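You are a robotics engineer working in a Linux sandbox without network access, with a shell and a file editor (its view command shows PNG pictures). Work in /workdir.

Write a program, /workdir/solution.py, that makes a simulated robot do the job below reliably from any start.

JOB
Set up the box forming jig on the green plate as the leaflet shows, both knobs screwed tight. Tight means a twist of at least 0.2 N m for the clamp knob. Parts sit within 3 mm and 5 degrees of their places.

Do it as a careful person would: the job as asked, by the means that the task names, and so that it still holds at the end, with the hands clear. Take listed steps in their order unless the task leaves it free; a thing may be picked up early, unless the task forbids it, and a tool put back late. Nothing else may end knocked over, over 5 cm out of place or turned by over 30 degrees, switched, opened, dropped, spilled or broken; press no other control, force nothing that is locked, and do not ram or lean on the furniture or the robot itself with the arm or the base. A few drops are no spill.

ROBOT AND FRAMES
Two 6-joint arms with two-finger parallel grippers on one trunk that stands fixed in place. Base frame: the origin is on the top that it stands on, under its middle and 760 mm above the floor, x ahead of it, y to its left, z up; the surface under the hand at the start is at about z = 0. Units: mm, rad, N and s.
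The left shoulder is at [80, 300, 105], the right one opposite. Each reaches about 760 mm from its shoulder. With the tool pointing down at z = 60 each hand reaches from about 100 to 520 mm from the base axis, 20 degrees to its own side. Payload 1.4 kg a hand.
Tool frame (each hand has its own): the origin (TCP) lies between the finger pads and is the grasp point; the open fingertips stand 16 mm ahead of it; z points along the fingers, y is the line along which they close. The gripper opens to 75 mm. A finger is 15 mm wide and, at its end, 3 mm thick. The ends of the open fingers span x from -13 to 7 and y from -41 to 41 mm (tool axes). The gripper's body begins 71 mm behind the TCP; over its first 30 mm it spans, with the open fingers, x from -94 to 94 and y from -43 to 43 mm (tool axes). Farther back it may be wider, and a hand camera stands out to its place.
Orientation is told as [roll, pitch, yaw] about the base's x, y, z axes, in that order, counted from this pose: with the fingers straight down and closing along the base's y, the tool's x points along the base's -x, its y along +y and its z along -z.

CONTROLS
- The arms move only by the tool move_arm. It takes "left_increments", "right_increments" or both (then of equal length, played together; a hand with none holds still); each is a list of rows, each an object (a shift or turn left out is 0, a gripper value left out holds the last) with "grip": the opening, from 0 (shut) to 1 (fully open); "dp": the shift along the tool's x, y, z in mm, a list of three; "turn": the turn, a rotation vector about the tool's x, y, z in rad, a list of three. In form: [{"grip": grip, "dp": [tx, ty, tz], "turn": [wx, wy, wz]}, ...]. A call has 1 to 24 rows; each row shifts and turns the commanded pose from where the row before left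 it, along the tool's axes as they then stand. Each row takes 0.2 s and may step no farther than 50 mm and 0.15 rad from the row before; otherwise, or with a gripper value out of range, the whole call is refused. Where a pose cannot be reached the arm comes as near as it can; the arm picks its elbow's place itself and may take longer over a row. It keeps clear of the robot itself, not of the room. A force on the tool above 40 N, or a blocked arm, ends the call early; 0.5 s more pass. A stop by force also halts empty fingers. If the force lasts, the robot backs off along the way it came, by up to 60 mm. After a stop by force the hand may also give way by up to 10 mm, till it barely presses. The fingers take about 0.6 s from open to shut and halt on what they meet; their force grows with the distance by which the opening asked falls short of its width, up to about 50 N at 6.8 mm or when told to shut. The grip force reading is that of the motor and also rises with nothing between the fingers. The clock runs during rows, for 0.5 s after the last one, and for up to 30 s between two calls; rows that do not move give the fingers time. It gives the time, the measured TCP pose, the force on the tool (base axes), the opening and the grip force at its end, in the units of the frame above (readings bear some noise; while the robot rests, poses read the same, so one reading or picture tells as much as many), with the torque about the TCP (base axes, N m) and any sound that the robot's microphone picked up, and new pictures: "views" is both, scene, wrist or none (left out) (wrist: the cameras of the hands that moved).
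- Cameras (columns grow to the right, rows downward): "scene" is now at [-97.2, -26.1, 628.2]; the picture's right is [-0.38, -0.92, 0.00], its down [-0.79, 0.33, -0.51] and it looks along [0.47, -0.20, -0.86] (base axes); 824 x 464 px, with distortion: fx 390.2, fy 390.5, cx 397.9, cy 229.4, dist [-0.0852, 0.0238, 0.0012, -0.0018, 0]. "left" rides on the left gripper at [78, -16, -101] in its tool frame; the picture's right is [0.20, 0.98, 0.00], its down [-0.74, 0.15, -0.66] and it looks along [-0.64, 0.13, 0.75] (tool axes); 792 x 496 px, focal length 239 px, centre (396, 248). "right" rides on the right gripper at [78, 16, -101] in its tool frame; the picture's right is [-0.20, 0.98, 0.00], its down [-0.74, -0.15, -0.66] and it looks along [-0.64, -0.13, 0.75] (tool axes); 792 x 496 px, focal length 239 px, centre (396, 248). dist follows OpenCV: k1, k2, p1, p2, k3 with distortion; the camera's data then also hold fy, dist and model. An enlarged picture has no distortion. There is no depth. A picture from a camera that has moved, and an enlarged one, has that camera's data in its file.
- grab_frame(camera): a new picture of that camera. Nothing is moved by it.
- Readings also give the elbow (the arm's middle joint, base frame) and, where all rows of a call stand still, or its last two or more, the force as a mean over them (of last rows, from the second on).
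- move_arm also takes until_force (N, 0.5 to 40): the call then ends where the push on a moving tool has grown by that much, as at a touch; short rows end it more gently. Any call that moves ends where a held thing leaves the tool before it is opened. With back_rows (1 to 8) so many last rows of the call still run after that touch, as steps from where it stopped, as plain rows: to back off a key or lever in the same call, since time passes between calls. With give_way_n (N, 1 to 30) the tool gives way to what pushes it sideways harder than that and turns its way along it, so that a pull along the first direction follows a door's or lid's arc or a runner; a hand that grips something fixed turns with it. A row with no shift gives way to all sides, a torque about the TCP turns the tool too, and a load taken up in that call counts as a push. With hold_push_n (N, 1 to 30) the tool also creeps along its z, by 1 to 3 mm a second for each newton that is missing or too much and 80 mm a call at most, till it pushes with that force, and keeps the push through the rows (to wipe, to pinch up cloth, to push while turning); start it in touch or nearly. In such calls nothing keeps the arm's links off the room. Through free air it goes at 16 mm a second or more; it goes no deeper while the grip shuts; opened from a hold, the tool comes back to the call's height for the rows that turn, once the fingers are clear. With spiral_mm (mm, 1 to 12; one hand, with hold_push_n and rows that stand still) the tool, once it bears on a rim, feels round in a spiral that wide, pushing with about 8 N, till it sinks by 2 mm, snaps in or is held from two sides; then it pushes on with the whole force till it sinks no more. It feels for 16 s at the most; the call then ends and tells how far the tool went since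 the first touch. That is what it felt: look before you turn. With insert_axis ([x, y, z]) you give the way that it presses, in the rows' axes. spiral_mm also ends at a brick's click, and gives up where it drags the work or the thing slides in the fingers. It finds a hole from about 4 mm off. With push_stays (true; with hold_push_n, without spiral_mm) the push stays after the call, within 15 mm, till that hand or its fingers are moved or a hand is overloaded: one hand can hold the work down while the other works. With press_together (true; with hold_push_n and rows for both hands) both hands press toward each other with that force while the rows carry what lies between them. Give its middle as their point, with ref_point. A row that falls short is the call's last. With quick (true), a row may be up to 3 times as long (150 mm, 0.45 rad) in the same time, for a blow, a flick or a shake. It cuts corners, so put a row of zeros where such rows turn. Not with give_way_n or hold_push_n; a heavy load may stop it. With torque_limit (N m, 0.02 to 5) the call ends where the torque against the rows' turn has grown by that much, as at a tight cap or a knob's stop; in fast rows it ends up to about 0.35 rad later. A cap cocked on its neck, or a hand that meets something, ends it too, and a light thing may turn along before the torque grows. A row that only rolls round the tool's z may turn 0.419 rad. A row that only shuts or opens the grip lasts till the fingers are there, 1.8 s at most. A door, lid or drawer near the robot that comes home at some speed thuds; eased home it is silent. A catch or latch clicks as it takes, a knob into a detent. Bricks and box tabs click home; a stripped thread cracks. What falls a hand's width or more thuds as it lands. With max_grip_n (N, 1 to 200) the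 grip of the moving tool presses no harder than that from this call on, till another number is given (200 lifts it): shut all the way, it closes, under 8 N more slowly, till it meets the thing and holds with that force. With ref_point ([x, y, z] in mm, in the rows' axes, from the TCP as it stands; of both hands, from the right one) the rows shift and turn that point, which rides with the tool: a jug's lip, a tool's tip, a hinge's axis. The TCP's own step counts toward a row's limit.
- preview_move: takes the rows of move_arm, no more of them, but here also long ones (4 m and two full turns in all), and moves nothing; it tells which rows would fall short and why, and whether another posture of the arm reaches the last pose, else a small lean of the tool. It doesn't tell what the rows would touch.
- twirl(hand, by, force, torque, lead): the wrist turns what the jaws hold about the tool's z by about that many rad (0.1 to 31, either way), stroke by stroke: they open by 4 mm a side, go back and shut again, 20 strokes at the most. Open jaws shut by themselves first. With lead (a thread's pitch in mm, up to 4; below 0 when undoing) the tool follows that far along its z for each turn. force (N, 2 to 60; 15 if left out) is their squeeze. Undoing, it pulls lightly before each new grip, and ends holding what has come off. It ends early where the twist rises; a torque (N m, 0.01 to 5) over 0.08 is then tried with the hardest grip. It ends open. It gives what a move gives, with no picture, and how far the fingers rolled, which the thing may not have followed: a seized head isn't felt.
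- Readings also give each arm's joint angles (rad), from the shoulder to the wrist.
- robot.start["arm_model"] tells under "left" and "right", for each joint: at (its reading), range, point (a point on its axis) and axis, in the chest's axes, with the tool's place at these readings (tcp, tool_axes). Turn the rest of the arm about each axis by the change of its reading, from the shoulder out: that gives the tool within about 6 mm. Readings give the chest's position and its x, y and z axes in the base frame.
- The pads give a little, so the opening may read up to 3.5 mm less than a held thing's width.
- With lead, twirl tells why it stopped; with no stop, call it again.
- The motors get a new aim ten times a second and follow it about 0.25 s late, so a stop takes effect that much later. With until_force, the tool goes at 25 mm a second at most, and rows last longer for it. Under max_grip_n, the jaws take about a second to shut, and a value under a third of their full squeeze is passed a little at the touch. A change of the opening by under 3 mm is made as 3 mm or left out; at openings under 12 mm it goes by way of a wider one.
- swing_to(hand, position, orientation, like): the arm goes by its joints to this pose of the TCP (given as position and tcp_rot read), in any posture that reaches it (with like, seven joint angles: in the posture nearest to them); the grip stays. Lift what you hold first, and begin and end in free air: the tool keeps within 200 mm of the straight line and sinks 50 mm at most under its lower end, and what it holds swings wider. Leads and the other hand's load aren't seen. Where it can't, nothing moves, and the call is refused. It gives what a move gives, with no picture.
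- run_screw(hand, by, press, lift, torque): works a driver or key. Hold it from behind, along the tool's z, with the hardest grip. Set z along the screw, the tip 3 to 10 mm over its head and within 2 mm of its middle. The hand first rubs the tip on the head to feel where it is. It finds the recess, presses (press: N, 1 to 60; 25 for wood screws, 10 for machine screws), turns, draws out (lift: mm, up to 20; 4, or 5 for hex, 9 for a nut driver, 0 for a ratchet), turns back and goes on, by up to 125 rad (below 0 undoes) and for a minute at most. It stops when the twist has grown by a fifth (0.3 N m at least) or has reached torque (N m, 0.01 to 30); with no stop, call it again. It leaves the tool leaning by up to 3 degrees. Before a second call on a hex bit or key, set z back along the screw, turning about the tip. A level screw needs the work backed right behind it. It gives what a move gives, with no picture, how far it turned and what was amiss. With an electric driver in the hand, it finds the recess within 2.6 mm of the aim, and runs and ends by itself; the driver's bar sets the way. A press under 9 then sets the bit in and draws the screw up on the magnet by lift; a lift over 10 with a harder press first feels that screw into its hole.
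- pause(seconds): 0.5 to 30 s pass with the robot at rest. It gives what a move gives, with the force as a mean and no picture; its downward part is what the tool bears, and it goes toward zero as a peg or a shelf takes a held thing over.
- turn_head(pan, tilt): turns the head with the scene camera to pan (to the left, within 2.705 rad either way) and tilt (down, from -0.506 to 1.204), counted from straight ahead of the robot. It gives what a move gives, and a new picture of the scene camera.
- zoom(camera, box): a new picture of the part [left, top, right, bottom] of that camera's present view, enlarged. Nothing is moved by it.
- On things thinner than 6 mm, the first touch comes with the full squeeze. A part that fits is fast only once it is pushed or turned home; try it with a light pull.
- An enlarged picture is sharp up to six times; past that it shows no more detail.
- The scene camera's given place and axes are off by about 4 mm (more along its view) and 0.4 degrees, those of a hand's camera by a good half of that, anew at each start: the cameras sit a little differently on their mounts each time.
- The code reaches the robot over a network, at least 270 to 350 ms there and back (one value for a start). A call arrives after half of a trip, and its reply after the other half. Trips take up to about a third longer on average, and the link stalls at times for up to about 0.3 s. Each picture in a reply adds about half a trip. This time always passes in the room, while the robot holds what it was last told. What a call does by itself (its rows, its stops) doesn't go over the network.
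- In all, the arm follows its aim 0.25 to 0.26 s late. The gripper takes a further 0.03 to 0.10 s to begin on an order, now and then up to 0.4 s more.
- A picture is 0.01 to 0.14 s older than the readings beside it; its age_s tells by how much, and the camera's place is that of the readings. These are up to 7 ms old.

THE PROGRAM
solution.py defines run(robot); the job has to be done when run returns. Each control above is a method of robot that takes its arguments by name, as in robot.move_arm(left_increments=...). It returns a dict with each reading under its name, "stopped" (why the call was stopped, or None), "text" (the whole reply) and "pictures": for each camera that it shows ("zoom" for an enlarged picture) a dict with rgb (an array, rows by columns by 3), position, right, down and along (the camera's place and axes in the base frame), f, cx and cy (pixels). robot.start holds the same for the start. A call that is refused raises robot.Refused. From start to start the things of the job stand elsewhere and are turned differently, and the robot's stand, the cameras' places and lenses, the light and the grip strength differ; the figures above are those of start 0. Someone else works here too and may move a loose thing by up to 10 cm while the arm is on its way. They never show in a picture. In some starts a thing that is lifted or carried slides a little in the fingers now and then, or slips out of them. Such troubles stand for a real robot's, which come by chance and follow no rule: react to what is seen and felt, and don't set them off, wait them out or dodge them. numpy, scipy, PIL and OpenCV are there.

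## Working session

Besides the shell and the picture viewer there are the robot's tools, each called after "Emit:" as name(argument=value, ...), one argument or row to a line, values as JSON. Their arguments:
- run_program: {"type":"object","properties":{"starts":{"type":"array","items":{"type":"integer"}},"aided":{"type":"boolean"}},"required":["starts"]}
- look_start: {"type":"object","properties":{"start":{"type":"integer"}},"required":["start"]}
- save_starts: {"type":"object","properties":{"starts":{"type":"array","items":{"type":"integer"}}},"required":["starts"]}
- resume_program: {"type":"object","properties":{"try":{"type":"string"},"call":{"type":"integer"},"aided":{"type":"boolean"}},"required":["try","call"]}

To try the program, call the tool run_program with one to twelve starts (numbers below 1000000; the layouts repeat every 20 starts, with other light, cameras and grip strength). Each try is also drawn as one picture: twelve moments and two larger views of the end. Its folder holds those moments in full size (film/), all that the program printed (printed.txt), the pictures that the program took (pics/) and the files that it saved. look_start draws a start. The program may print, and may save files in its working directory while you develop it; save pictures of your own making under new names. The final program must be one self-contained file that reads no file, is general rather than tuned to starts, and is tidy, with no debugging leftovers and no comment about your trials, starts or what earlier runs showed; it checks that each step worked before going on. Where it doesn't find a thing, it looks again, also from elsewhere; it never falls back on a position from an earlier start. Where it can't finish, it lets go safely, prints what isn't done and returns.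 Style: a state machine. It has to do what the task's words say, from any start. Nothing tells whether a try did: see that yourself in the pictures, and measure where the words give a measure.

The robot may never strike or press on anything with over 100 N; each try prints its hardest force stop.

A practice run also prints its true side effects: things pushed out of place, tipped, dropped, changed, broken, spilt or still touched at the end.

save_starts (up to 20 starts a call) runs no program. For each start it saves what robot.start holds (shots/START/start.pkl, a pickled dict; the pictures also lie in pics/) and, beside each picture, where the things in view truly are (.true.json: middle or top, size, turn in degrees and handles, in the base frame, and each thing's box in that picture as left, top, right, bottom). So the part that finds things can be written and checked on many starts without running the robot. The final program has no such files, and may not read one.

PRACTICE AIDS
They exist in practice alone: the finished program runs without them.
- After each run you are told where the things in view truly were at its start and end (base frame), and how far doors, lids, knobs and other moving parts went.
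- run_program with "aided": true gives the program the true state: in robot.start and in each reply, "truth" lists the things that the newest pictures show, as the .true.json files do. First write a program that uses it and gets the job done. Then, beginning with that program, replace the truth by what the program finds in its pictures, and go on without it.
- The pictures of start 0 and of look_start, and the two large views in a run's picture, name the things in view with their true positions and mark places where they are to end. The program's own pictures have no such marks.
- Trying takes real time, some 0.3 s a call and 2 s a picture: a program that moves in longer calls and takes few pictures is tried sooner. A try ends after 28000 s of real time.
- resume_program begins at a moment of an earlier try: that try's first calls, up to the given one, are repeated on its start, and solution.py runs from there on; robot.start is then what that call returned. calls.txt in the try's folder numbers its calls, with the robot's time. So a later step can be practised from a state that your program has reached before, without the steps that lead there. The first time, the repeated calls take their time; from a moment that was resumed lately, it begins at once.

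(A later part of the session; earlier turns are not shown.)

```bash
cd /workdir && cat src/a_geom.py src/b_shapes.py
```

```text
"""Sets up the box forming jig: corner blocks, side fences, clamp knobs, former block, creasing stick.

Every part is found by fitting its model to the pictures. The hand cameras tell where a hand truly is
and how it holds a part. A state machine takes the parts in the leaflet's order and checks each step.
Units are mm, rad, N and s; a pose is a 4 x 4 matrix.
"""
import functools
import itertools
import math

import cv2
import numpy as np
from scipy.linalg import block_diag
from scipy.ndimage import gaussian_filter1d
from scipy.spatial import ConvexHull
from scipy.spatial.transform import Rotation

DEG = math.pi / 180
DOWN = np.diag([-1.0, 1.0, -1.0])
UP = np.array([0.0, 0.0, 1.0])
HANDS = ('left', 'right')


# ---------------------------------------------------------------- poses

def rotation(vector):
    return cv2.Rodrigues(np.asarray(vector, float))[0]


def rotation_vector(matrix):
    return Rotation.from_matrix(matrix).as_rotvec()


def upright(matrix):
    """The rotation nearest to a matrix of rounded numbers."""
    left, _, right = np.linalg.svd(np.asarray(matrix, float))
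    return left @ right


def pose(matrix=None, place=(0, 0, 0)):
    result = np.eye(4)
    if matrix is not None:
        result[:3, :3] = matrix
    result[:3, 3] = place
    return result


def flat(x, y, z=0.0, yaw=0.0):
    return pose(rotation([0, 0, yaw]), [x, y, z])


def hand_down(x, y, z, yaw=0.0):
    return flat(x, y, z, yaw) @ pose(DOWN)


def inverse(frame):
    return pose(frame[:3, :3].T, -frame[:3, :3].T @ frame[:3, 3])


def carry(frame, points):
    return np.asarray(points, float) @ frame[:3, :3].T + frame[:3, 3]


def nudged(frame, twist):
    """The pose shifted by twist[:3] and turned about its own origin by twist[3:], in the outer axes."""
    return pose(rotation(twist[3:]) @ frame[:3, :3], frame[:3, 3] + twist[:3])


def raised(frame, height):
    return pose(frame[:3, :3], frame[:3, 3] + UP * height)


def swivelled(frame, angle):
    return nudged(frame, np.array([0, 0, 0, 0, 0, angle]))


def difference(frame, origin):
    """The twist that nudges origin to frame."""
    return np.concatenate([frame[:3, 3] - origin[:3, 3], rotation_vector(frame[:3, :3] @ origin[:3, :3].T)])


def between(start, end, share):
    return nudged(start, difference(end, start) * share)


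def yaw_of(frame):
    return math.atan2(frame[1, 0], frame[0, 0])


def tilt_of(frame):
    return math.acos(np.clip(frame[2, 2], -1, 1))


def wrap(angle, period=2 * math.pi):
    return (angle + period / 2) % period - period / 2


def length(vector):
    return float(np.linalg.norm(vector))


def unit(vectors):
    vectors = np.asarray(vectors, float)
    return vectors / np.maximum(np.linalg.norm(vectors, axis=-1, keepdims=True), 1e-9)


def spread(xy, z, tilt, yaw):
    """Covariance of a twist from deviations in mm and degrees."""
    return np.diag(np.array([xy, xy, z, tilt * DEG, tilt * DEG, yaw * DEG]) ** 2)


def levered(doubt, lever):
    """The covariance of the same twist, told for a point at the end of this lever."""
    mapping = np.eye(6)
    mapping[:3, 3:] = np.cross(lever, np.eye(3))
    return mapping @ doubt @ mapping.T


# ---------------------------------------------------------------- models of the things

# For each colour, one or more ranges of hue (degrees), saturation and the logarithm of brightness.
ANY = (-180, 540)
COLOURS = {'green': [((115, 170), (0.15, 0.6), (3.3, 5.4))],
           'orange': [((10, 28), (0.3, 0.9), (3.2, 5.6))],
           'blue': [((190, 222), (0.15, 0.55), (4.7, 5.6))],
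           'red': [((-9, 9), (0.4, 1), (3.7, 5.6))],
           'yellow': [((35, 56), (0.5, 1), (3.5, 5.6))],
           'bright': [(ANY, (0, 0.13), (4.6, 5.6))],
           'paper': [(ANY, (0, 0.2), (4.85, 5.6))],
           'dark': [(ANY, (0, 0.17), (0, 4.5)), (ANY, (0, 0.36), (0, 3.8))],
           'hole': [(ANY, (0, 1), (0, 4.2))]}


def lattice(x, y, z):
    return np.stack(np.meshgrid(x, y, z), -1).reshape(-1, 3).astype(float)


def circle(radius, z, count):
    turns = np.arange(count) * 2 * math.pi / count
    return np.column_stack([radius * np.cos(turns), radius * np.sin(turns), np.full(count, z)])


class Shape:
    """Convex solids, which hide what lies behind them, and the lines and spots of colour that a camera can see."""
    sunk = -np.inf

    def __init__(self):
        self.solids, self.corners, self.lathes = [], np.zeros((0, 3)), np.zeros((0, 6))
        self.lines, self.spots = np.zeros((0, 14)), np.zeros((0, 7))

    def solid(self, points):
        points = np.asarray(points, float)
        middle = points.mean(0)
        planes = np.unique(ConvexHull(points).equations.round(5), axis=0)
        self.solids.append((planes, middle, np.linalg.norm(points - middle, axis=1).max(), points))
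        self.corners = np.concatenate([self.corners, points])

    def box(self, x, y, z):
        self.solid([(a, b, c) for a in x for b in y for c in z])

    def post(self, x, y, radius, z):
        self.solid(np.concatenate([circle(radius, height, 12) + [x, y, 0] for height in z]))

    def add(self, points, directions, faces, weight, stripe=0.0):
        columns = [points, directions, [stripe, weight], faces[0], faces[1]]
        columns = [np.broadcast_to(column, (len(points), np.shape(column)[-1])) for column in columns]
        self.lines = np.concatenate([self.lines, np.concatenate(columns, 1)])

    def line(self, start, end, faces, weight=1.0, stripe=0.0, pitch=3.0):
        start, end = np.asarray(start, float), np.asarray(end, float)
        count = max(2, round(length(end - start) / pitch))
        shares = (np.arange(count) + 1.0) / (count + 1)
        self.add(start + shares[:, None] * (end - start), unit(end - start), faces, weight, stripe)

    def ring(self, x, y, z, radius, facing=1, weight=1.0, wall=False, pitch=2.0):
        out = circle(1, 0, max(12, round(2 * math.pi * radius / pitch)))
        self.add([x, y, z] + radius * out, np.cross(UP, out), (UP * facing, out if wall else UP * facing), weight)

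    def prism(self, outline, low, high, weights=(1.0, 1.0, 1.0), pitch=3.0):
        """The top, upright and bottom edges of an outline that runs anticlockwise."""
        outline = [np.array([x, y, 0.0]) for x, y in outline]
        sides = [unit(np.cross(b - a, UP)) for a, b in zip(outline, outline[1:] + outline[:1])]
        for i, (a, b) in enumerate(zip(outline, outline[1:] + outline[:1])):
            edges = ((a + UP * high, b + UP * high, UP), (a + UP * low, a + UP * high, sides[i - 1]),
                     (a + UP * low, b + UP * low, -UP))
            for (start, end, other), weight in zip(edges, weights):
                if weight:
                    self.line(start, end, (sides[i], other), weight, pitch=pitch)

    def lathe(self, x, y, profile, weight=1.0):
        """A turned surface given as (z, radius) pairs; its outline depends on the viewpoint."""
        z = np.arange(profile[0][0] + 0.5, profile[-1][0], 0.05 if len(profile) > 2 else 1.0)
        radius = np.interp(z, *np.transpose(profile))
        slope = gaussian_filter1d(np.gradient(radius, z), 4, mode='nearest')
        self.lathes = np.concatenate([self.lathes, np.transpose(np.broadcast_arrays(x, y, z, radius, slope, weight))])

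    def paint(self, colour, points, normals):
        points = np.asarray(points, float)
        columns = [points, np.broadcast_to(normals, points.shape), np.full((len(points), 1), list(COLOURS).index(colour))]
        self.spots = np.concatenate([self.spots, np.concatenate(columns, 1)])

    def paint_round(self, colour, radius, heights):
        points = np.concatenate([circle(radius, z, 10) for z in heights])
        self.paint(colour, points, unit(points * [1, 1, 0]))

    def points(self):
        return np.concatenate([self.corners, self.lines[::3, :3]])

    def outermost(self):
        return self.corners[ConvexHull(self.corners).vertices]

    def colour(self):
        return np.bincount(self.spots[:, 6].astype(int)).argmax()

    def join(self, other, frame):
        """Adds another shape at this pose, which must be upright if that shape has turned surfaces."""
        for _, _, _, points in other.solids:
            self.solid(carry(frame, points))
        lines, spots, lathes = other.lines.copy(), other.spots.copy(), other.lathes.copy()
        for table, vectors in ((lines, (3, 8, 11)), (spots, (3,)), (lathes, ())):
            table[:, :3] = carry(frame, table[:, :3])
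            for i in vectors:
                table[:, i:i + 3] = table[:, i:i + 3] @ frame[:3, :3].T
        self.lines, self.spots = np.concatenate([self.lines, lines]), np.concatenate([self.spots, spots])
        self.lathes = np.concatenate([self.lathes, lathes])

    def lines_from(self, eye):
        """Rows of point, direction, stripe width and weight of the lines that face the eye."""
        toward = unit(eye - self.lines[:, :3])
        facing = np.maximum((toward * self.lines[:, 8:11]).sum(1), (toward * self.lines[:, 11:14]).sum(1))
        result = [self.lines[facing > 0.08, :8]]
        x, y, z, radius, slope, weight = self.lathes.T
        cosine = (radius + slope * (eye[2] - z)) / np.maximum(np.hypot(eye[0] - x, eye[1] - y), 1e-6)
        for side in (-1, 1) if len(z) else ():
            turn = np.arctan2(eye[1] - y, eye[0] - x) + side * np.arccos(np.clip(cosine, -1, 1))
            out = np.stack([np.cos(turn), np.sin(turn), 0 * turn], 1)
            points = np.stack([x, y, z], 1) + radius[:, None] * out
            way = unit(np.cross(out - slope[:, None] * UP, eye - points))
            rows = np.column_stack([points, way, 0 * z, weight])[np.abs(cosine) < 1]
            run = np.cumsum(np.linalg.norm(np.cross(np.diff(rows[:, :3], axis=0), unit(eye)), axis=1))
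            result.append(rows[1:][np.diff(run // 1.5, prepend=-1) > 0])
        return np.concatenate(result)


def rectangle(x, y):
    return [(-x, -y), (x, -y), (x, y), (-x, y)]


BOARD_TOP, PLATE_TOP, BLOCK_TOP, FENCE_TOP = 8.0, 8.0, 30.0, 24.0
PINS = [(a * x, b * y) for x, y in ((75, 65), (100, 40), (40, 71)) for a in (-1, 1) for b in (-1, 1)]
STUDS = [(0, -71), (0, 71)]
SOCKET = (123.6, 0)
PIN_TOP, STUD_TOP, SOCKET_TOP = 22.6, 38.5, 32.6


def plate_shape():
    shape = Shape()
    shape.box((-137, 137), (-90, 90), (0, PLATE_TOP - 0.5))
    shape.prism(rectangle(136.8, 89.7), 0, PLATE_TOP - 0.7, (0.5, 0, 0), pitch=6)
    marks = [(x, y, PLATE_TOP) for x, y in rectangle(88.7, 53.7)]
    for start, end in zip(marks, marks[1:] + marks[:1]):
        shape.line(start, end, (UP, UP), 1.5, stripe=1.5)
    shape.post(*SOCKET, 12, (PLATE_TOP, SOCKET_TOP - 0.3))
    shape.ring(*SOCKET, SOCKET_TOP, 12.05, wall=True)
    shape.ring(*SOCKET, SOCKET_TOP, 8.6)
    for places, top in ((PINS, PIN_TOP), (STUDS, STUD_TOP)):
        for x, y in places:
            shape.ring(x, y, top, 1.95)
            shape.lathe(x, y, [(PLATE_TOP + 2, 2.85), (top - 5, 2.85)], 0.5)
            shape.post(x, y, 2.6, (PLATE_TOP, top - 0.5))
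    shape.paint('green', lattice([-130, -115, 115, 130], [-82, -55, -28, 28, 55, 82], [PLATE_TOP]), UP)
    shape.paint('green', lattice([-60, 0, 60], [-30, 30], [PLATE_TOP]), UP)
    shape.paint('yellow', circle(10.3, SOCKET_TOP, 10) + [*SOCKET, 0], UP)
    return shape


def block_shape():
    shape = Shape()
    shape.box((-21.7, 21.7), (4.3, 21.7), (0, BLOCK_TOP - 0.3))
    shape.box((4.3, 21.7), (-21.7, 21.7), (0, BLOCK_TOP - 0.3))
    outer, inner = 21.76, 4.2
    outline = [(outer, -outer), (outer, outer), (-outer, outer), (-outer, inner), (inner, inner), (inner, -outer)]
    shape.prism(outline, 0, BLOCK_TOP, (1, 0.7, 0.5), pitch=2.5)
    for x, y in ((-12, 13), (13, -12)):
        shape.ring(x, y, BLOCK_TOP, 3.75)
        shape.ring(x, y, 0, 3.75, -1)
    for swap in ([0, 1, 2], [1, 0, 2]):
        for z, facing in ((0, -1), (BLOCK_TOP, 1)):
            shape.paint('orange', lattice([-19, -4, 6, 18], [7, 19], [z])[:, swap], UP * facing)
            shape.paint('hole', np.array([[-12, 13, z]] * 2)[:, swap], UP * facing)
        for points, normal in ((lattice([-18, 0, 18], [22], [5, 25]), [0, 1, 0]),
                               (lattice([-18, -4], [4], [5, 25]), [0, -1, 0]), (lattice([-22], [13], [5, 25]), [-1, 0, 0])):
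            shape.paint('orange', points[:, swap], np.array(normal)[swap])
    return shape


def fence_shape():
    shape = Shape()
    shape.box((-57.7, 57.7), (-14.7, 14.7), (0, FENCE_TOP - 0.3))
    shape.prism(rectangle(57.9, 14.82), 0, FENCE_TOP - 0.2, (1, 0.5, 0.3))
    for x in (-40, 0, 40):
        shape.ring(x, 0, FENCE_TOP, 3.73)
        shape.paint('hole', [(x, 0, FENCE_TOP)] * 3, UP)
    shape.paint('bright', lattice([-53, -30, -10, 10, 30, 53], [-10, 10], [FENCE_TOP]), UP)
    for side in (-1, 1):
        shape.paint('bright', lattice([-50, 0, 50], [15 * side], [12]), [0, side, 0])
    return shape


def knob_shape():
    shape = Shape()
    shape.post(0, 0, 12, (8, 20))
    shape.post(0, 0, 8, (0, 8))
    turns = np.arange(48) * math.pi / 24
    radius = 12.92 - 0.6 * np.cos(8 * turns)
    out = np.stack([np.cos(turns), np.sin(turns), 0 * turns], 1)
    way = unit(np.cross(UP, out) * radius[:, None] + out * (4.8 * np.sin(8 * turns))[:, None])
    for z, facing, weight in ((20.2, 1, 1.0), (7.5, -1, 0.7)):
        shape.add(out * radius[:, None] + UP * z, way, (UP * facing, np.cross(way, UP)), weight)
    shape.lathe(0, 0, [(0, 8.6), (8, 8.6)])
    shape.lathe(0, 0, [(9, 13.2), (19, 13.2)], 0.6)
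    shape.ring(0, 0, 0, 8.6, -1, wall=True)
    shape.paint('dark', np.concatenate([circle(10.5, 20.2, 10), circle(5, 20.2, 4)]), UP)
    shape.paint('dark', np.concatenate([circle(11, 7.5, 8), circle(6, 0, 6)]), -UP)
    shape.paint_round('dark', 12.5, [14])
    shape.paint_round('dark', 8.6, [2])
    return shape


def former_shape():
    shape = Shape()
    shape.box((-88.4, 88.4), (-53.4, 53.4), (0, 17.7))
    shape.prism(rectangle(88.65, 53.65), 0, 18.0, (1, 0.5, 0.5), pitch=4)
    shape.box((-37, 37), (-9.4, 9.4), (18, 49))
    shape.prism(rectangle(37.4, 9.8), 18.2, 49.4, (0.3, 0.2, 0.5), pitch=4)
    shape.paint('blue', lattice([-82, -60, 60, 82], [-47, -16, 16, 47], [18]), UP)
    shape.paint('red', lattice(np.linspace(-32, 32, 5), [-4, 4], [50]), UP)
    return shape


def stick_shape():
    """Where it stands upright, its tip is sunk in a cup or in the socket."""
    shape = Shape()
    shape.sunk = 12.0
    shape.solid([*circle(4.6, 0.3, 12), *circle(7.6, 6, 12), *circle(7.6, 78, 12)])
    shape.solid([*circle(10, 78, 12), *circle(10, 94, 12), *circle(5, 100, 12)])
    dome = [(94 + 7.7 * math.sin(turn), 10.5 * math.cos(turn)) for turn in np.linspace(0, math.pi / 2, 30)]
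    shape.lathe(0, 0, [(0, 5), (6, 8), (70, 8), (78, 10.5), *dome])
    shape.paint_round('yellow', 5.5, [10, 28, 40, 52, 64])
    shape.paint_round('yellow', 8, [80, 97])
    return shape


def leaflet_shape():
    """A sheet that leans back, away from its lower edge."""
    sheet, shape, leaning = Shape(), Shape(), pose(rotation([0, -60 * DEG, 0])) @ flat(153, 0)
    sheet.prism(rectangle(153, 214), -1, 0, (1, 0, 0), pitch=8)
    sheet.paint('paper', lattice([-135, -70, -10, 50, 100], np.linspace(-200, 200, 9), [0]), UP)
    shape.join(sheet, leaning)
    shape.solid([*carry(leaning, lattice([-153, 153], [-214, 214], [-0.5])), *lattice([190], [-214, 214], [0])])
    return shape


SHAPES = {'plate': plate_shape(), 'block': block_shape(), 'fence': fence_shape(), 'knob': knob_shape(),
          'former': former_shape(), 'stick': stick_shape(), 'leaflet': leaflet_shape()}


def stand_shape(feet):
    """The head's pole and the feet of the arms."""
    shape = Shape()
    shape.post(0, 0, 55, (0, 25))
    shape.solid([*circle(30, 0, 12), *circle(30, 300, 12) - [100, 0, 0]])
    for x, y, _ in feet:
        shape.box((x - 38, x + 38), (y - 102, y + 102), (0, 12))
        shape.post(x, y, 46, (0, 130))
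    return shape


def finger_points(opening, side):
    z = np.array([16, 12, 8, 4, 0, -5, -11, -18, -26, -35, -45, -55, -66])
    back, thick = np.interp(-z, [-16, 43, 66], [-7, -49, -70]), np.interp(-z, [-16, 11, 55], [3, 9, 27])
    return np.concatenate([np.column_stack([7 + share * (back - 7), side * (opening / 2 + outer * thick), z])
                           for share in np.linspace(0, 1, 5) for outer in (0, 1)])


def hand_points(opening):
    """Points all over the fingers, the gripper's body, its camera and the wrist, in the tool's frame."""
    wide = max(45, opening / 2 + 29)
    rings = [circle(radius, z, 16) - [44, 0, 0] for radius, z in ((50, -100), (70, -145), (70, -200))]
    return np.concatenate([finger_points(opening, -1), finger_points(opening, 1), *rings,
                           lattice(np.linspace(-94, 10, 9), np.linspace(-wide, wide, 9), [-67]),
                           lattice(np.linspace(20, 102, 6), np.linspace(-32, 32, 5), [-90])])


def hand_shape(opening):
    """What the hand hides from its own camera."""
    shape = Shape()
    for side in (-1, 1):
        shape.solid(np.concatenate([finger_points(opening + wider, side) for wider in (-1.5, 4)]) + [0.5, 0, 1.5])
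    shape.box((-94, 11), (-opening / 2 - 32, opening / 2 + 32), (-170, -66))
    return shape
```

```bash
cd /workdir && cat src/c_fit.py src/d_arm.py
```

```text
# ---------------------------------------------------------------- pictures and model fitting

class Picture:
    """A picture without distortion. Pixel coordinates count from the middle of the first pixel."""

    def __init__(self, data):
        self.rgb = np.ascontiguousarray(data['rgb'])
        self.f, self.centre = data['f'], np.array([data['cx'], data['cy']]) - 0.5
        self.size = np.array(self.rgb.shape[1::-1])
        if data.get('dist') is not None:
            lens = np.array([[self.f, 0, self.centre[0]], [0, data.get('fy', self.f), self.centre[1]], [0, 0, 1]])
            plain = lens.copy()
            plain[1, 1] = self.f
            self.rgb = cv2.undistort(self.rgb, lens, np.asarray(data['dist'], float), None, plain)
        self.told = pose(upright(np.transpose([data['right'], data['down'], data['along']])), data['position'])
        self.smooth = cv2.GaussianBlur(self.rgb.astype(np.float32), (0, 0), 0.7)
        self.distances, self.hues = {}, None

    def project(self, local):
        return self.centre + self.f * local[..., :2] / np.maximum(local[..., 2:], 1.0)

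    def rays(self, pixels):
        plane = (np.asarray(pixels, float) - self.centre) / self.f
        return np.concatenate([plane, np.ones(plane.shape[:-1] + (1,))], -1)

    def contains(self, pixels, margin=0):
        return np.all((pixels >= margin) & (pixels <= self.size - 1 - margin), -1)

    def sample(self, pixels, image=None):
        image = self.smooth if image is None else image
        rows = pixels.reshape(len(pixels), -1, 2).astype(np.float32)
        values = cv2.remap(image, rows, None, cv2.INTER_LINEAR, borderMode=cv2.BORDER_REPLICATE)
        return values.reshape(pixels.shape[:-1] + image.shape[2:])

    def colours(self):
        """For each of COLOURS, how well each pixel of the picture at half its size matches it."""
        if self.hues is None:
            hue, saturation, value = cv2.split(cv2.cvtColor(self.smooth[::2, ::2] + 20, cv2.COLOR_RGB2HSV))
            values = (np.where(hue > 340, hue - 360, hue), saturation, np.log(value - 17))

            def match(ranges):
                return np.prod([np.clip(1 + np.minimum(value - low, high - value) / soft, 0, 1)
                                for value, (low, high), soft in zip(values, ranges, (7, 0.12, 0.3))], 0)

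            self.hues = np.array([np.max([match(ranges) for ranges in colour], 0) for colour in COLOURS.values()])
        return self.hues

    def edge_distances(self, shrink):
        """Quarter pixels to the nearest edge of each of eight directions, in the picture shrunk by this factor."""
        if shrink not in self.distances:
            image = self.smooth
            if shrink > 1:
                image = cv2.GaussianBlur(image, (0, 0), 0.6 * shrink)[::shrink, ::shrink]
            level = cv2.GaussianBlur(image.mean(2), (0, 0), 3) + 25
            xx = xy = yy = 0
            for channel in cv2.split(image):
                gx, gy = (cv2.Sobel(channel, cv2.CV_32F, 1 - i, i) / level for i in (0, 1))
                xx, xy, yy = xx + gx * gx, xy + gx * gy, yy + gy * gy
            angle, power = 0.5 * np.arctan2(2 * xy, xx - yy), np.sqrt(xx + yy) * 1000
            steps = [np.clip(power * trig(angle), -3e4, 3e4).astype(np.int16) for trig in (np.cos, np.sin)]
            rows, columns = np.nonzero(cv2.Canny(*steps, 260, 480, L2gradient=True))
            maps = self.distances[shrink] = np.ones((8,) + angle.shape, np.uint8)
            for i, blank in enumerate(maps):
                blank[rows, columns] = np.abs(wrap(angle[rows, columns] - i * math.pi / 8, math.pi)) > 0.33
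                maps[i] = np.minimum(4 * cv2.distanceTransform(blank, cv2.DIST_L2, 3), 255).round()
        return self.distances[shrink]


def mosaic(overview, closeups):
    """One large picture from a camera's whole view and enlarged parts of it."""
    whole = Picture(overview)
    scale = closeups[0]['f'] / whole.f
    size = tuple(int(pixels * scale) for pixels in whole.size)
    centre, canvas = whole.centre * scale, np.zeros(size[::-1] + (3,), np.uint8)
    for part in [whole] + [Picture(closeup) for closeup in closeups]:
        ratio = closeups[0]['f'] / part.f
        mapping = np.column_stack([np.eye(2) * ratio, centre - part.centre * ratio])
        cv2.warpAffine(part.rgb, mapping, size, canvas, cv2.INTER_LINEAR, cv2.BORDER_TRANSPARENT)
    return Picture({**closeups[0], 'rgb': canvas, 'cx': centre[0] + 0.5, 'cy': centre[1] + 0.5})


class Body:
    """A shape at a pose. A camera is a body without a shape."""

    def __init__(self, shape, frame):
        self.shape, self.pose = shape, frame


def hidden(eye, points, bodies):
    """Which of the points lie behind one of the bodies, seen from the eye."""
    result = np.zeros(len(points), bool)
    ends = points + unit(eye - points) * 1.2
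    for body in bodies:
        back = inverse(body.pose)
        start = carry(back, eye)
        ways = carry(back, ends) - start
        for planes, middle, radius, _ in body.shape.solids:
            share = np.clip(ways @ (middle - start) / (ways * ways).sum(1), 0, 1)
            near = np.flatnonzero(np.linalg.norm(start + ways * share[:, None] - middle, axis=1) < radius)
            if len(near):
                rate = ways[near] @ planes[:, :3].T
                rate[np.abs(rate) < 1e-9] = 1e-9
                cut = -(planes[:, :3] @ start + planes[:, 3]) / rate
                enter = np.where(rate < 0, cut, 0).max(1)
                leave = np.where(rate > 0, cut, 1).min(1)
                result[near] |= enter < leave
    return result


class Sight:
    """The lines of one body that one picture should show, and the edges found near them."""

    def __init__(self, picture, camera, body, blockers):
        self.picture, self.camera, self.body = picture, camera, body
        eye = camera.pose[:3, 3]
        lines = body.shape.lines_from(carry(inverse(body.pose), eye))
        lines = lines[(lines[:, 2] > body.shape.sunk) | (tilt_of(body.pose) > 20 * DEG)]
        local = carry(inverse(camera.pose) @ body.pose, lines[:, :3])
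        lines = lines[(local[:, 2] > 25) & picture.contains(picture.project(local), 4)]
        self.lines = lines[~hidden(eye, carry(body.pose, lines[:, :3]), blockers)]
        self.weight = self.lines[:, 7]
        self.found = self.strength = self.pixels = self.normal = self.scale = self.sure = None

    def locate(self):
        """Pixels of the lines, and their rates of change with the twists of the body and of the camera."""
        world = carry(self.body.pose, self.lines[:, :3])
        axes = self.camera.pose[:3, :3]
        local = (world - self.camera.pose[:3, 3]) @ axes
        depth = np.maximum(local[:, 2], 1.0)
        rate = (axes.T[None, :2] - local[:, :2, None] / depth[:, None, None] * axes[:, 2]) \
            * (self.picture.f / depth)[:, None, None]
        rates = {}
        for mover, sign in ((self.body, 1), (self.camera, -1)):
            lever = (world - mover.pose[:3, 3])[:, None]
            rates[mover] = sign * np.concatenate([rate, np.cross(lever, rate)], 2)
        return self.picture.project(local), rates

    def aim(self):
        self.pixels, rates = self.locate()
        rate = rates[self.body][:, :, :3]
        along = unit(np.einsum('nij,nj->ni', rate, self.lines[:, 3:6] @ self.body.pose[:3, :3].T))
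        self.normal = np.stack([-along[:, 1], along[:, 0]], 1)
        self.scale = np.linalg.norm(np.einsum('ni,nij->nj', self.normal, rate), axis=1)
        return along, rate

    def measure(self, reach):
        """Finds the four strongest edges, or bright stripes, within reach pixels across each line."""
        along, rate = self.aim()
        stripe = self.lines[:, 6] > 0
        across = np.cross(self.lines[:, 3:6], UP) @ self.body.pose[:3, :3].T
        width = np.abs(np.einsum('ni,nij,nj->n', self.normal, rate, across)) * self.lines[:, 6]
        step = np.where(stripe, np.maximum(width / 2.5, 0.7), np.maximum(1.0, reach / 16))
        count = int(min(reach, 16)) + 4
        offsets = np.arange(-count, count + 1)[None] * step[:, None]
        grid = self.pixels[:, None, None] + offsets[:, :, None, None] * self.normal[:, None, None] \
            + np.array([-1.5, 0, 1.5])[None, None, :, None] * along[:, None, None]
        patch = self.picture.sample(grid)
        profile = patch.mean(2)
        level = profile.mean(2)
        level = (level[:, :-6] + level[:, 6:]) / 2 + 25
        change = np.linalg.norm(profile[:, 4:-2] - profile[:, 2:-4], axis=2) / level
        sideways = np.linalg.norm(patch[:, 3:-3, 2] - patch[:, 3:-3, 0], axis=2) / level * 0.67
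        white = profile.min(2)
        glare = stripe & (np.median(white, axis=1) > 150)
        self.weight = self.lines[:, 7] * ~glare
        ridge = (white[:, 2:-4] + white[:, 3:-3] + white[:, 4:-2]) / 3
        response = np.where(stripe[:, None], (ridge - (white[:, :-6] + white[:, 6:]) / 2) / level, change)
        clean = np.where(stripe[:, None], (ridge - np.maximum(white[:, :-6], white[:, 6:])) / level - 0.04,
                         change - 0.8 * sideways)
        before, middle, after = response[:, :-2], response[:, 1:-1], response[:, 2:]
        power = np.where((middle >= before) & (middle > after), np.maximum(clean[:, 1:-1] - 0.025, 0), 0)
        fine = 0.5 * (before - after) / np.minimum(before - 2 * middle + after, -1e-6)
        place = offsets[:, 4:-4] + np.clip(fine, -0.5, 0.5) * step[:, None]
        best = np.argsort(-power, axis=1)[:, :4]
        power = np.take_along_axis(power, best, 1)
        self.found = np.take_along_axis(place, best, 1)
        self.strength = power / (power + 0.08)

    def match(self, pixels, tolerance):
        """For each line: how far its edge lies across it, how sure that edge is, and the noise, in pixels."""
        noise = np.hypot(0.5, 0.22 * self.scale)
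        gap = self.found - ((pixels - self.pixels) * self.normal).sum(1)[:, None]
        votes = self.strength * np.exp(-0.5 * gap ** 2 / (tolerance ** 2 + noise ** 2)[:, None])
        total = votes.sum(1) + 1e-9
        return (votes * gap).sum(1) / total, total / (total + 0.15), noise


class Fit:
    """Moves bodies and cameras until the models lie on the edges in the pictures.

    doubts gives the covariance of each pose that may move. Blockers only hide things, riders do so from the camera.
    """

    def __init__(self, views, bodies, doubts, blockers=(), riders=()):
        self.views, self.bodies, self.blockers, self.riders = views, list(bodies), list(blockers), riders
        self.free, self.origin = list(doubts), [body.pose for body in doubts]
        self.prior = np.linalg.inv(block_diag(*doubts.values()))
        self.information, self.sights, self.score = self.prior, [], 0.0

    def sight_all(self):
        self.sights = []
        for picture, camera in self.views:
            riding = [Body(rider.shape, camera.pose @ rider.pose) for rider in self.riders]
            for body in self.bodies:
                sight = Sight(picture, camera, body, self.bodies + self.blockers + riding)
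                if len(sight.lines):
                    self.sights.append(sight)

    def jacobian(self, sight):
        pixels, rates = sight.locate()
        blank = np.zeros((len(pixels), 2, 6))
        return pixels, np.concatenate([rates.get(body, blank) for body in self.free], 2)

    def place(self, twists):
        for body, origin, twist in zip(self.free, self.origin, twists.reshape(-1, 6)):
            body.pose = nudged(origin, twist)

    def twists(self):
        return np.concatenate([difference(body.pose, origin) for body, origin in zip(self.free, self.origin)])

    def search(self, keep):
        """Rough search through the whole doubt; gives the best few twists that differ clearly."""
        random = np.random.default_rng(0)
        root = np.linalg.cholesky(np.linalg.inv(self.prior))
        share = max(1, sum(len(sight.lines) for sight in self.sights) // 260)
        terms = []
        for sight in self.sights:
            sight.aim()
            pixels, rates = self.jacobian(sight)
            heading = np.arctan2(sight.normal[:, 1], sight.normal[:, 0])
            bins = np.round(heading / (math.pi / 8)).astype(int) % 8
            terms.append((sight.picture, pixels[::share], rates[::share] @ root, bins[::share], sight.weight[::share]))
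        rates = np.concatenate([term[2] for term in terms])
        metric = np.einsum('nij,nik->jk', rates, rates) / len(rates)
        sizes, modes = np.linalg.eigh(metric)
        sizes = np.sqrt(np.maximum(sizes, 1e-9))
        shrink = int(np.clip(sizes[-1] // 14, 1, 4))

        def merit(samples, blur):
            total = np.zeros(len(samples))
            for picture, pixels, rate, bins, weight in terms:
                maps = picture.edge_distances(shrink)
                moved = (pixels[None] + (samples @ modes.T @ rate.reshape(-1, len(sizes)).T)
                         .reshape(len(samples), -1, 2)) / shrink + 0.5
                column = np.clip(moved[..., 0].astype(int), 0, maps.shape[2] - 1)
                row = np.clip(moved[..., 1].astype(int), 0, maps.shape[1] - 1)
                total += (1 / (1 + (maps[bins[None], row, column] * (shrink / 4 / blur)) ** 2)) @ weight
            return total / sum(term[4].sum() for term in terms) - 0.004 * (samples ** 2).sum(1)

        def leaders(samples, merits, count, apart):
            chosen = []
            for i in np.argsort(-merits)[:400]:
                if all(length((samples[i] - samples[j]) * sizes) > apart for j in chosen):
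                    chosen.append(i)
                    if len(chosen) == count:
                        break
            return samples[chosen]

        blur = max(2.0, sizes[-1] / 5)
        samples = random.standard_normal((3000, len(sizes))) * np.where(sizes > blur, 1.3, 0.5)
        best = leaders(samples, merit(samples, blur), 12, 2 * blur)
        for _ in range(5):
            jitter = np.minimum(0.6, 0.8 * blur / sizes)
            samples = best[:, None] + random.standard_normal((len(best), 90, len(sizes))) * jitter
            samples[:, 0] = best
            blur = max(1.5 * shrink, blur * 0.7)
            merits = merit(samples.reshape(-1, len(sizes)), blur).reshape(len(best), -1)
            best = samples[np.arange(len(best)), merits.argmax(1)]
        return leaders(best, merits.max(1), keep, 3 * blur) @ modes.T @ root.T, 2.0 * shrink

    def refine(self, tolerance):
        for stage in (tolerance, tolerance / 2, tolerance / 5):
            self.sight_all()
            for sight in self.sights:
                sight.measure(3 * stage + 4)
            for narrowing in (1.0, 0.8, 0.6, 0.4):
                self.information, pull = self.prior.copy(), -self.prior @ self.twists()
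                self.score = 0.0
                for sight in self.sights:
                    pixels, rates = self.jacobian(sight)
                    gap, sure, noise = sight.match(pixels, stage * narrowing)
                    rows = np.einsum('ni,nij->nj', sight.normal, rates)
                    weight = sight.weight * sure / (noise ** 2 + 0.3 * (stage * narrowing) ** 2) / 4
                    self.information += rows.T @ (rows * weight[:, None])
                    pull += rows.T @ (weight * gap)
                    self.score += (sight.weight * (sure - 0.25)).sum()
                self.place(self.twists() + np.linalg.solve(self.information, pull))
        twists = self.twists()
        self.score -= twists @ self.prior @ twists

    def solve(self, tries=3, tolerance=3.0):
        """With tries, searches first and refines that many candidates; without, refines from where things are."""
        self.sight_all()
        starts = [self.twists()]
        if tries and self.sights:
            starts, tolerance = self.search(tries)
        results = []
        for start in starts:
            self.place(start)
            self.refine(tolerance)
            results.append((self.score, self.twists(), self.information, self.sights))
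        self.score, twists, self.information, self.sights = max(results, key=lambda result: result[0])
        self.place(twists)
        for sight in self.sights:
            sight.sure = sight.match(sight.locate()[0], 0.5)[1]
        return self

    def support(self, *bodies):
        """The share of the visible lines of these bodies, or of all, that lie on an edge, and the count of those lines."""
        found = total = 0.0
        for sight in self.sights:
            if sight.body in bodies or not bodies:
                found += (sight.weight * sight.sure).sum()
                total += sight.weight.sum()
        return found / max(total, 1e-9), total

    def covariance(self, body):
        i = 6 * self.free.index(body)
        return np.linalg.inv(self.information)[i:i + 6, i:i + 6]


# ---------------------------------------------------------------- arms

def spins(axis, angles):
    """Poses turned about the x, y or z axis (0, 1 or 2) by each of the angles."""
    result = np.tile(np.eye(4), np.shape(angles) + (1, 1))
    i, j = (axis + 1) % 3, (axis + 2) % 3
    result[..., i, i] = result[..., j, j] = np.cos(angles)
    result[..., j, i], result[..., i, j] = np.sin(angles), -np.sin(angles)
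    return result


class Chain:
    """Kinematics of one arm, for many poses at once. The arm's plane is written as radius + i height."""
    BULK, BULK_RADII = np.array([[78, 0, -101, 1], [-44, 0, -100, 1], [-44, 0, -166, 1]]).T, (58, 118, 118)

    def __init__(self, start, hand):
        model, used = start['arm_model'][hand], [0, 1, 3, 4, 5, 6]
        chest = pose(np.array(start['chest axes']).T, start['chest position'])
        points = carry(chest, np.array(model['point'])[used])
        axes = unit(np.array(model['axis'])[used] @ chest[:3, :3].T)
        signs = np.where([1, 0, 0, 0, 1, 1], -np.sign(axes[0, 2]), 1)
        axes *= signs[:, None]
        tool = chest @ pose(upright(np.array(model['tool_axes']).T), model['tcp'])
        centre = points[5] + axes[5] * ((points[4] - points[5]) @ axes[5])
        wrist = pose(upright(np.column_stack([axes[4], np.cross(axes[5], axes[4]), axes[5]])), centre)
        self.foot, self.hand = points[0] * [1, 1, 0], inverse(wrist) @ tool
        radial = unit((centre - self.foot) * [1, 1, 0])
        self.shoulder, elbow, end, centre = (complex((p - self.foot) @ radial, p[2]) for p in (*points[1:4], centre))
        self.upper, self.fore = abs(elbow - self.shoulder), abs(end - elbow)
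        self.stub = (centre - end) * np.exp(1j * math.atan2(-axes[4, 2], axes[4] @ radial))
        limits = (np.array(model['range'])[used].T - np.array(model['at'])[used]) * signs + self.angles(tool)
        self.low, self.high = np.sort(limits, 0)

    def angles(self, frames):
        """Joint angles, counted from the stretched arm; not a number where a pose is too far away."""
        wrist = frames @ inverse(self.hand)
        x, y, z = np.moveaxis(wrist[..., :3, 3] - self.foot, -1, 0)
        bearing = np.arctan2(y, x)
        turn = spins(2, -bearing) @ wrist
        pitch = np.arctan2(turn[..., 0, 2], turn[..., 2, 2])
        reach = np.hypot(x, y) + 1j * z - self.stub * np.exp(-1j * pitch) - self.shoulder
        cosine = (self.upper ** 2 + abs(reach) ** 2 - self.fore ** 2) / (2 * self.upper * abs(reach))
        upper = np.angle(reach) + np.arccos(np.clip(cosine, -1, 1))
        fore = np.angle(reach - self.upper * np.exp(1j * upper))
        result = np.stack([-bearing, -upper, upper - fore, pitch + fore, -np.arcsin(np.clip(turn[..., 1, 2], -1, 1)),
                           np.arctan2(turn[..., 1, 0], turn[..., 1, 1])], -1)
        return np.where(np.abs(cosine)[..., None] < 1, result, np.nan)

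    def frames(self, angles):
        upper, fore, pitch = np.moveaxis(np.cumsum(angles[..., 1:4], -1), -1, 0)
        centre = self.shoulder + self.upper * np.exp(-1j * upper) + self.fore * np.exp(-1j * fore) \
            + self.stub * np.exp(-1j * pitch)
        wrist = spins(1, pitch) @ spins(0, angles[..., 4]) @ spins(2, angles[..., 5])
        wrist[..., 0, 3], wrist[..., 2, 3] = centre.real, centre.imag
        return pose(None, self.foot) @ spins(2, -angles[..., 0]) @ wrist @ self.hand

    def slack(self, angles):
        """How far the joints are from their limits, the elbow from being straight, and the hand from the upper arm."""
        room = np.minimum(angles - self.low, self.high - angles).min(-1)
        x, y, z = np.moveaxis((self.frames(angles * [0, 1, 1, 1, 1, 1]) @ self.BULK)[..., :3, :], -2, 0)
        along = (x - self.foot[0] + 1j * z - self.shoulder) * np.exp(1j * angles[..., 1:2])
        apart = np.hypot(abs(along - np.clip(along.real, 0, self.upper)), y - self.foot[1]) - self.BULK_RADII
        return np.nan_to_num(np.min([room, angles[..., 2] - 0.3, apart.min(-1) / 110], 0), nan=-1.0)


class Calibration:
    """Where a hand truly is: a Kalman filter on the errors of the arm's foot, its joints and its camera's mount."""
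    NOISE = spread(0.6, 0.4, 0.12, 0.15)

    def __init__(self, chain, mount):
        self.chain, self.mount = chain, mount
        self.errors = np.zeros(18)
        self.doubt = np.diag(np.array([15, 15, 8, DEG, 1.3 * DEG, DEG] + [1.5 * DEG] * 3 + [2.5 * DEG] * 3
                                      + [1.5, 1.5, 2.0] + [0.3 * DEG] * 3) ** 2)

    def foot(self, errors):
        foot = pose(None, self.chain.foot)
        return nudged(foot, errors[:6]) @ inverse(foot)

    def hand(self, angles, errors=None):
        errors = self.errors if errors is None else errors
        return self.foot(errors) @ self.chain.frames(angles + errors[6:12])

    def camera(self, angles, errors=None):
        errors = self.errors if errors is None else errors
        return self.hand(angles, errors) @ nudged(self.mount, errors[12:])

    def lens(self):
        return nudged(self.mount, self.errors[12:])

    def angles(self, frames):
        """The motor angles that truly bring the hand to these poses."""
        return self.chain.angles(inverse(self.foot(self.errors)) @ frames) - self.errors[6:12]

    def rates(self, model, angles):
        here = model(angles)
        return np.column_stack([difference(model(angles, self.errors + step), here) / 1e-4
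                                for step in np.eye(18) * 1e-4])

    def camera_doubt(self, angles):
        rates = self.rates(self.camera, angles)
        return rates @ self.doubt @ rates.T + 4 * self.NOISE

    def learn(self, model, angles, seen, noise):
        """Takes in that the hand or the camera (model) was seen at this pose."""
        before = self.errors
        for _ in range(3):
            rates = self.rates(model, angles)
            gain = self.doubt @ rates.T @ np.linalg.inv(rates @ self.doubt @ rates.T + noise + self.NOISE)
            self.errors = before + gain @ (difference(seen, model(angles)) + rates @ (self.errors - before))
        self.doubt = self.doubt - gain @ rates @ self.doubt
        self.doubt = (self.doubt + self.doubt.T) / 2


def read_pose(reply, hand):
    return pose(Rotation.from_euler('xyz', reply[hand + '_tcp_rot']).as_matrix() @ DOWN, reply[hand + '_position'])
```

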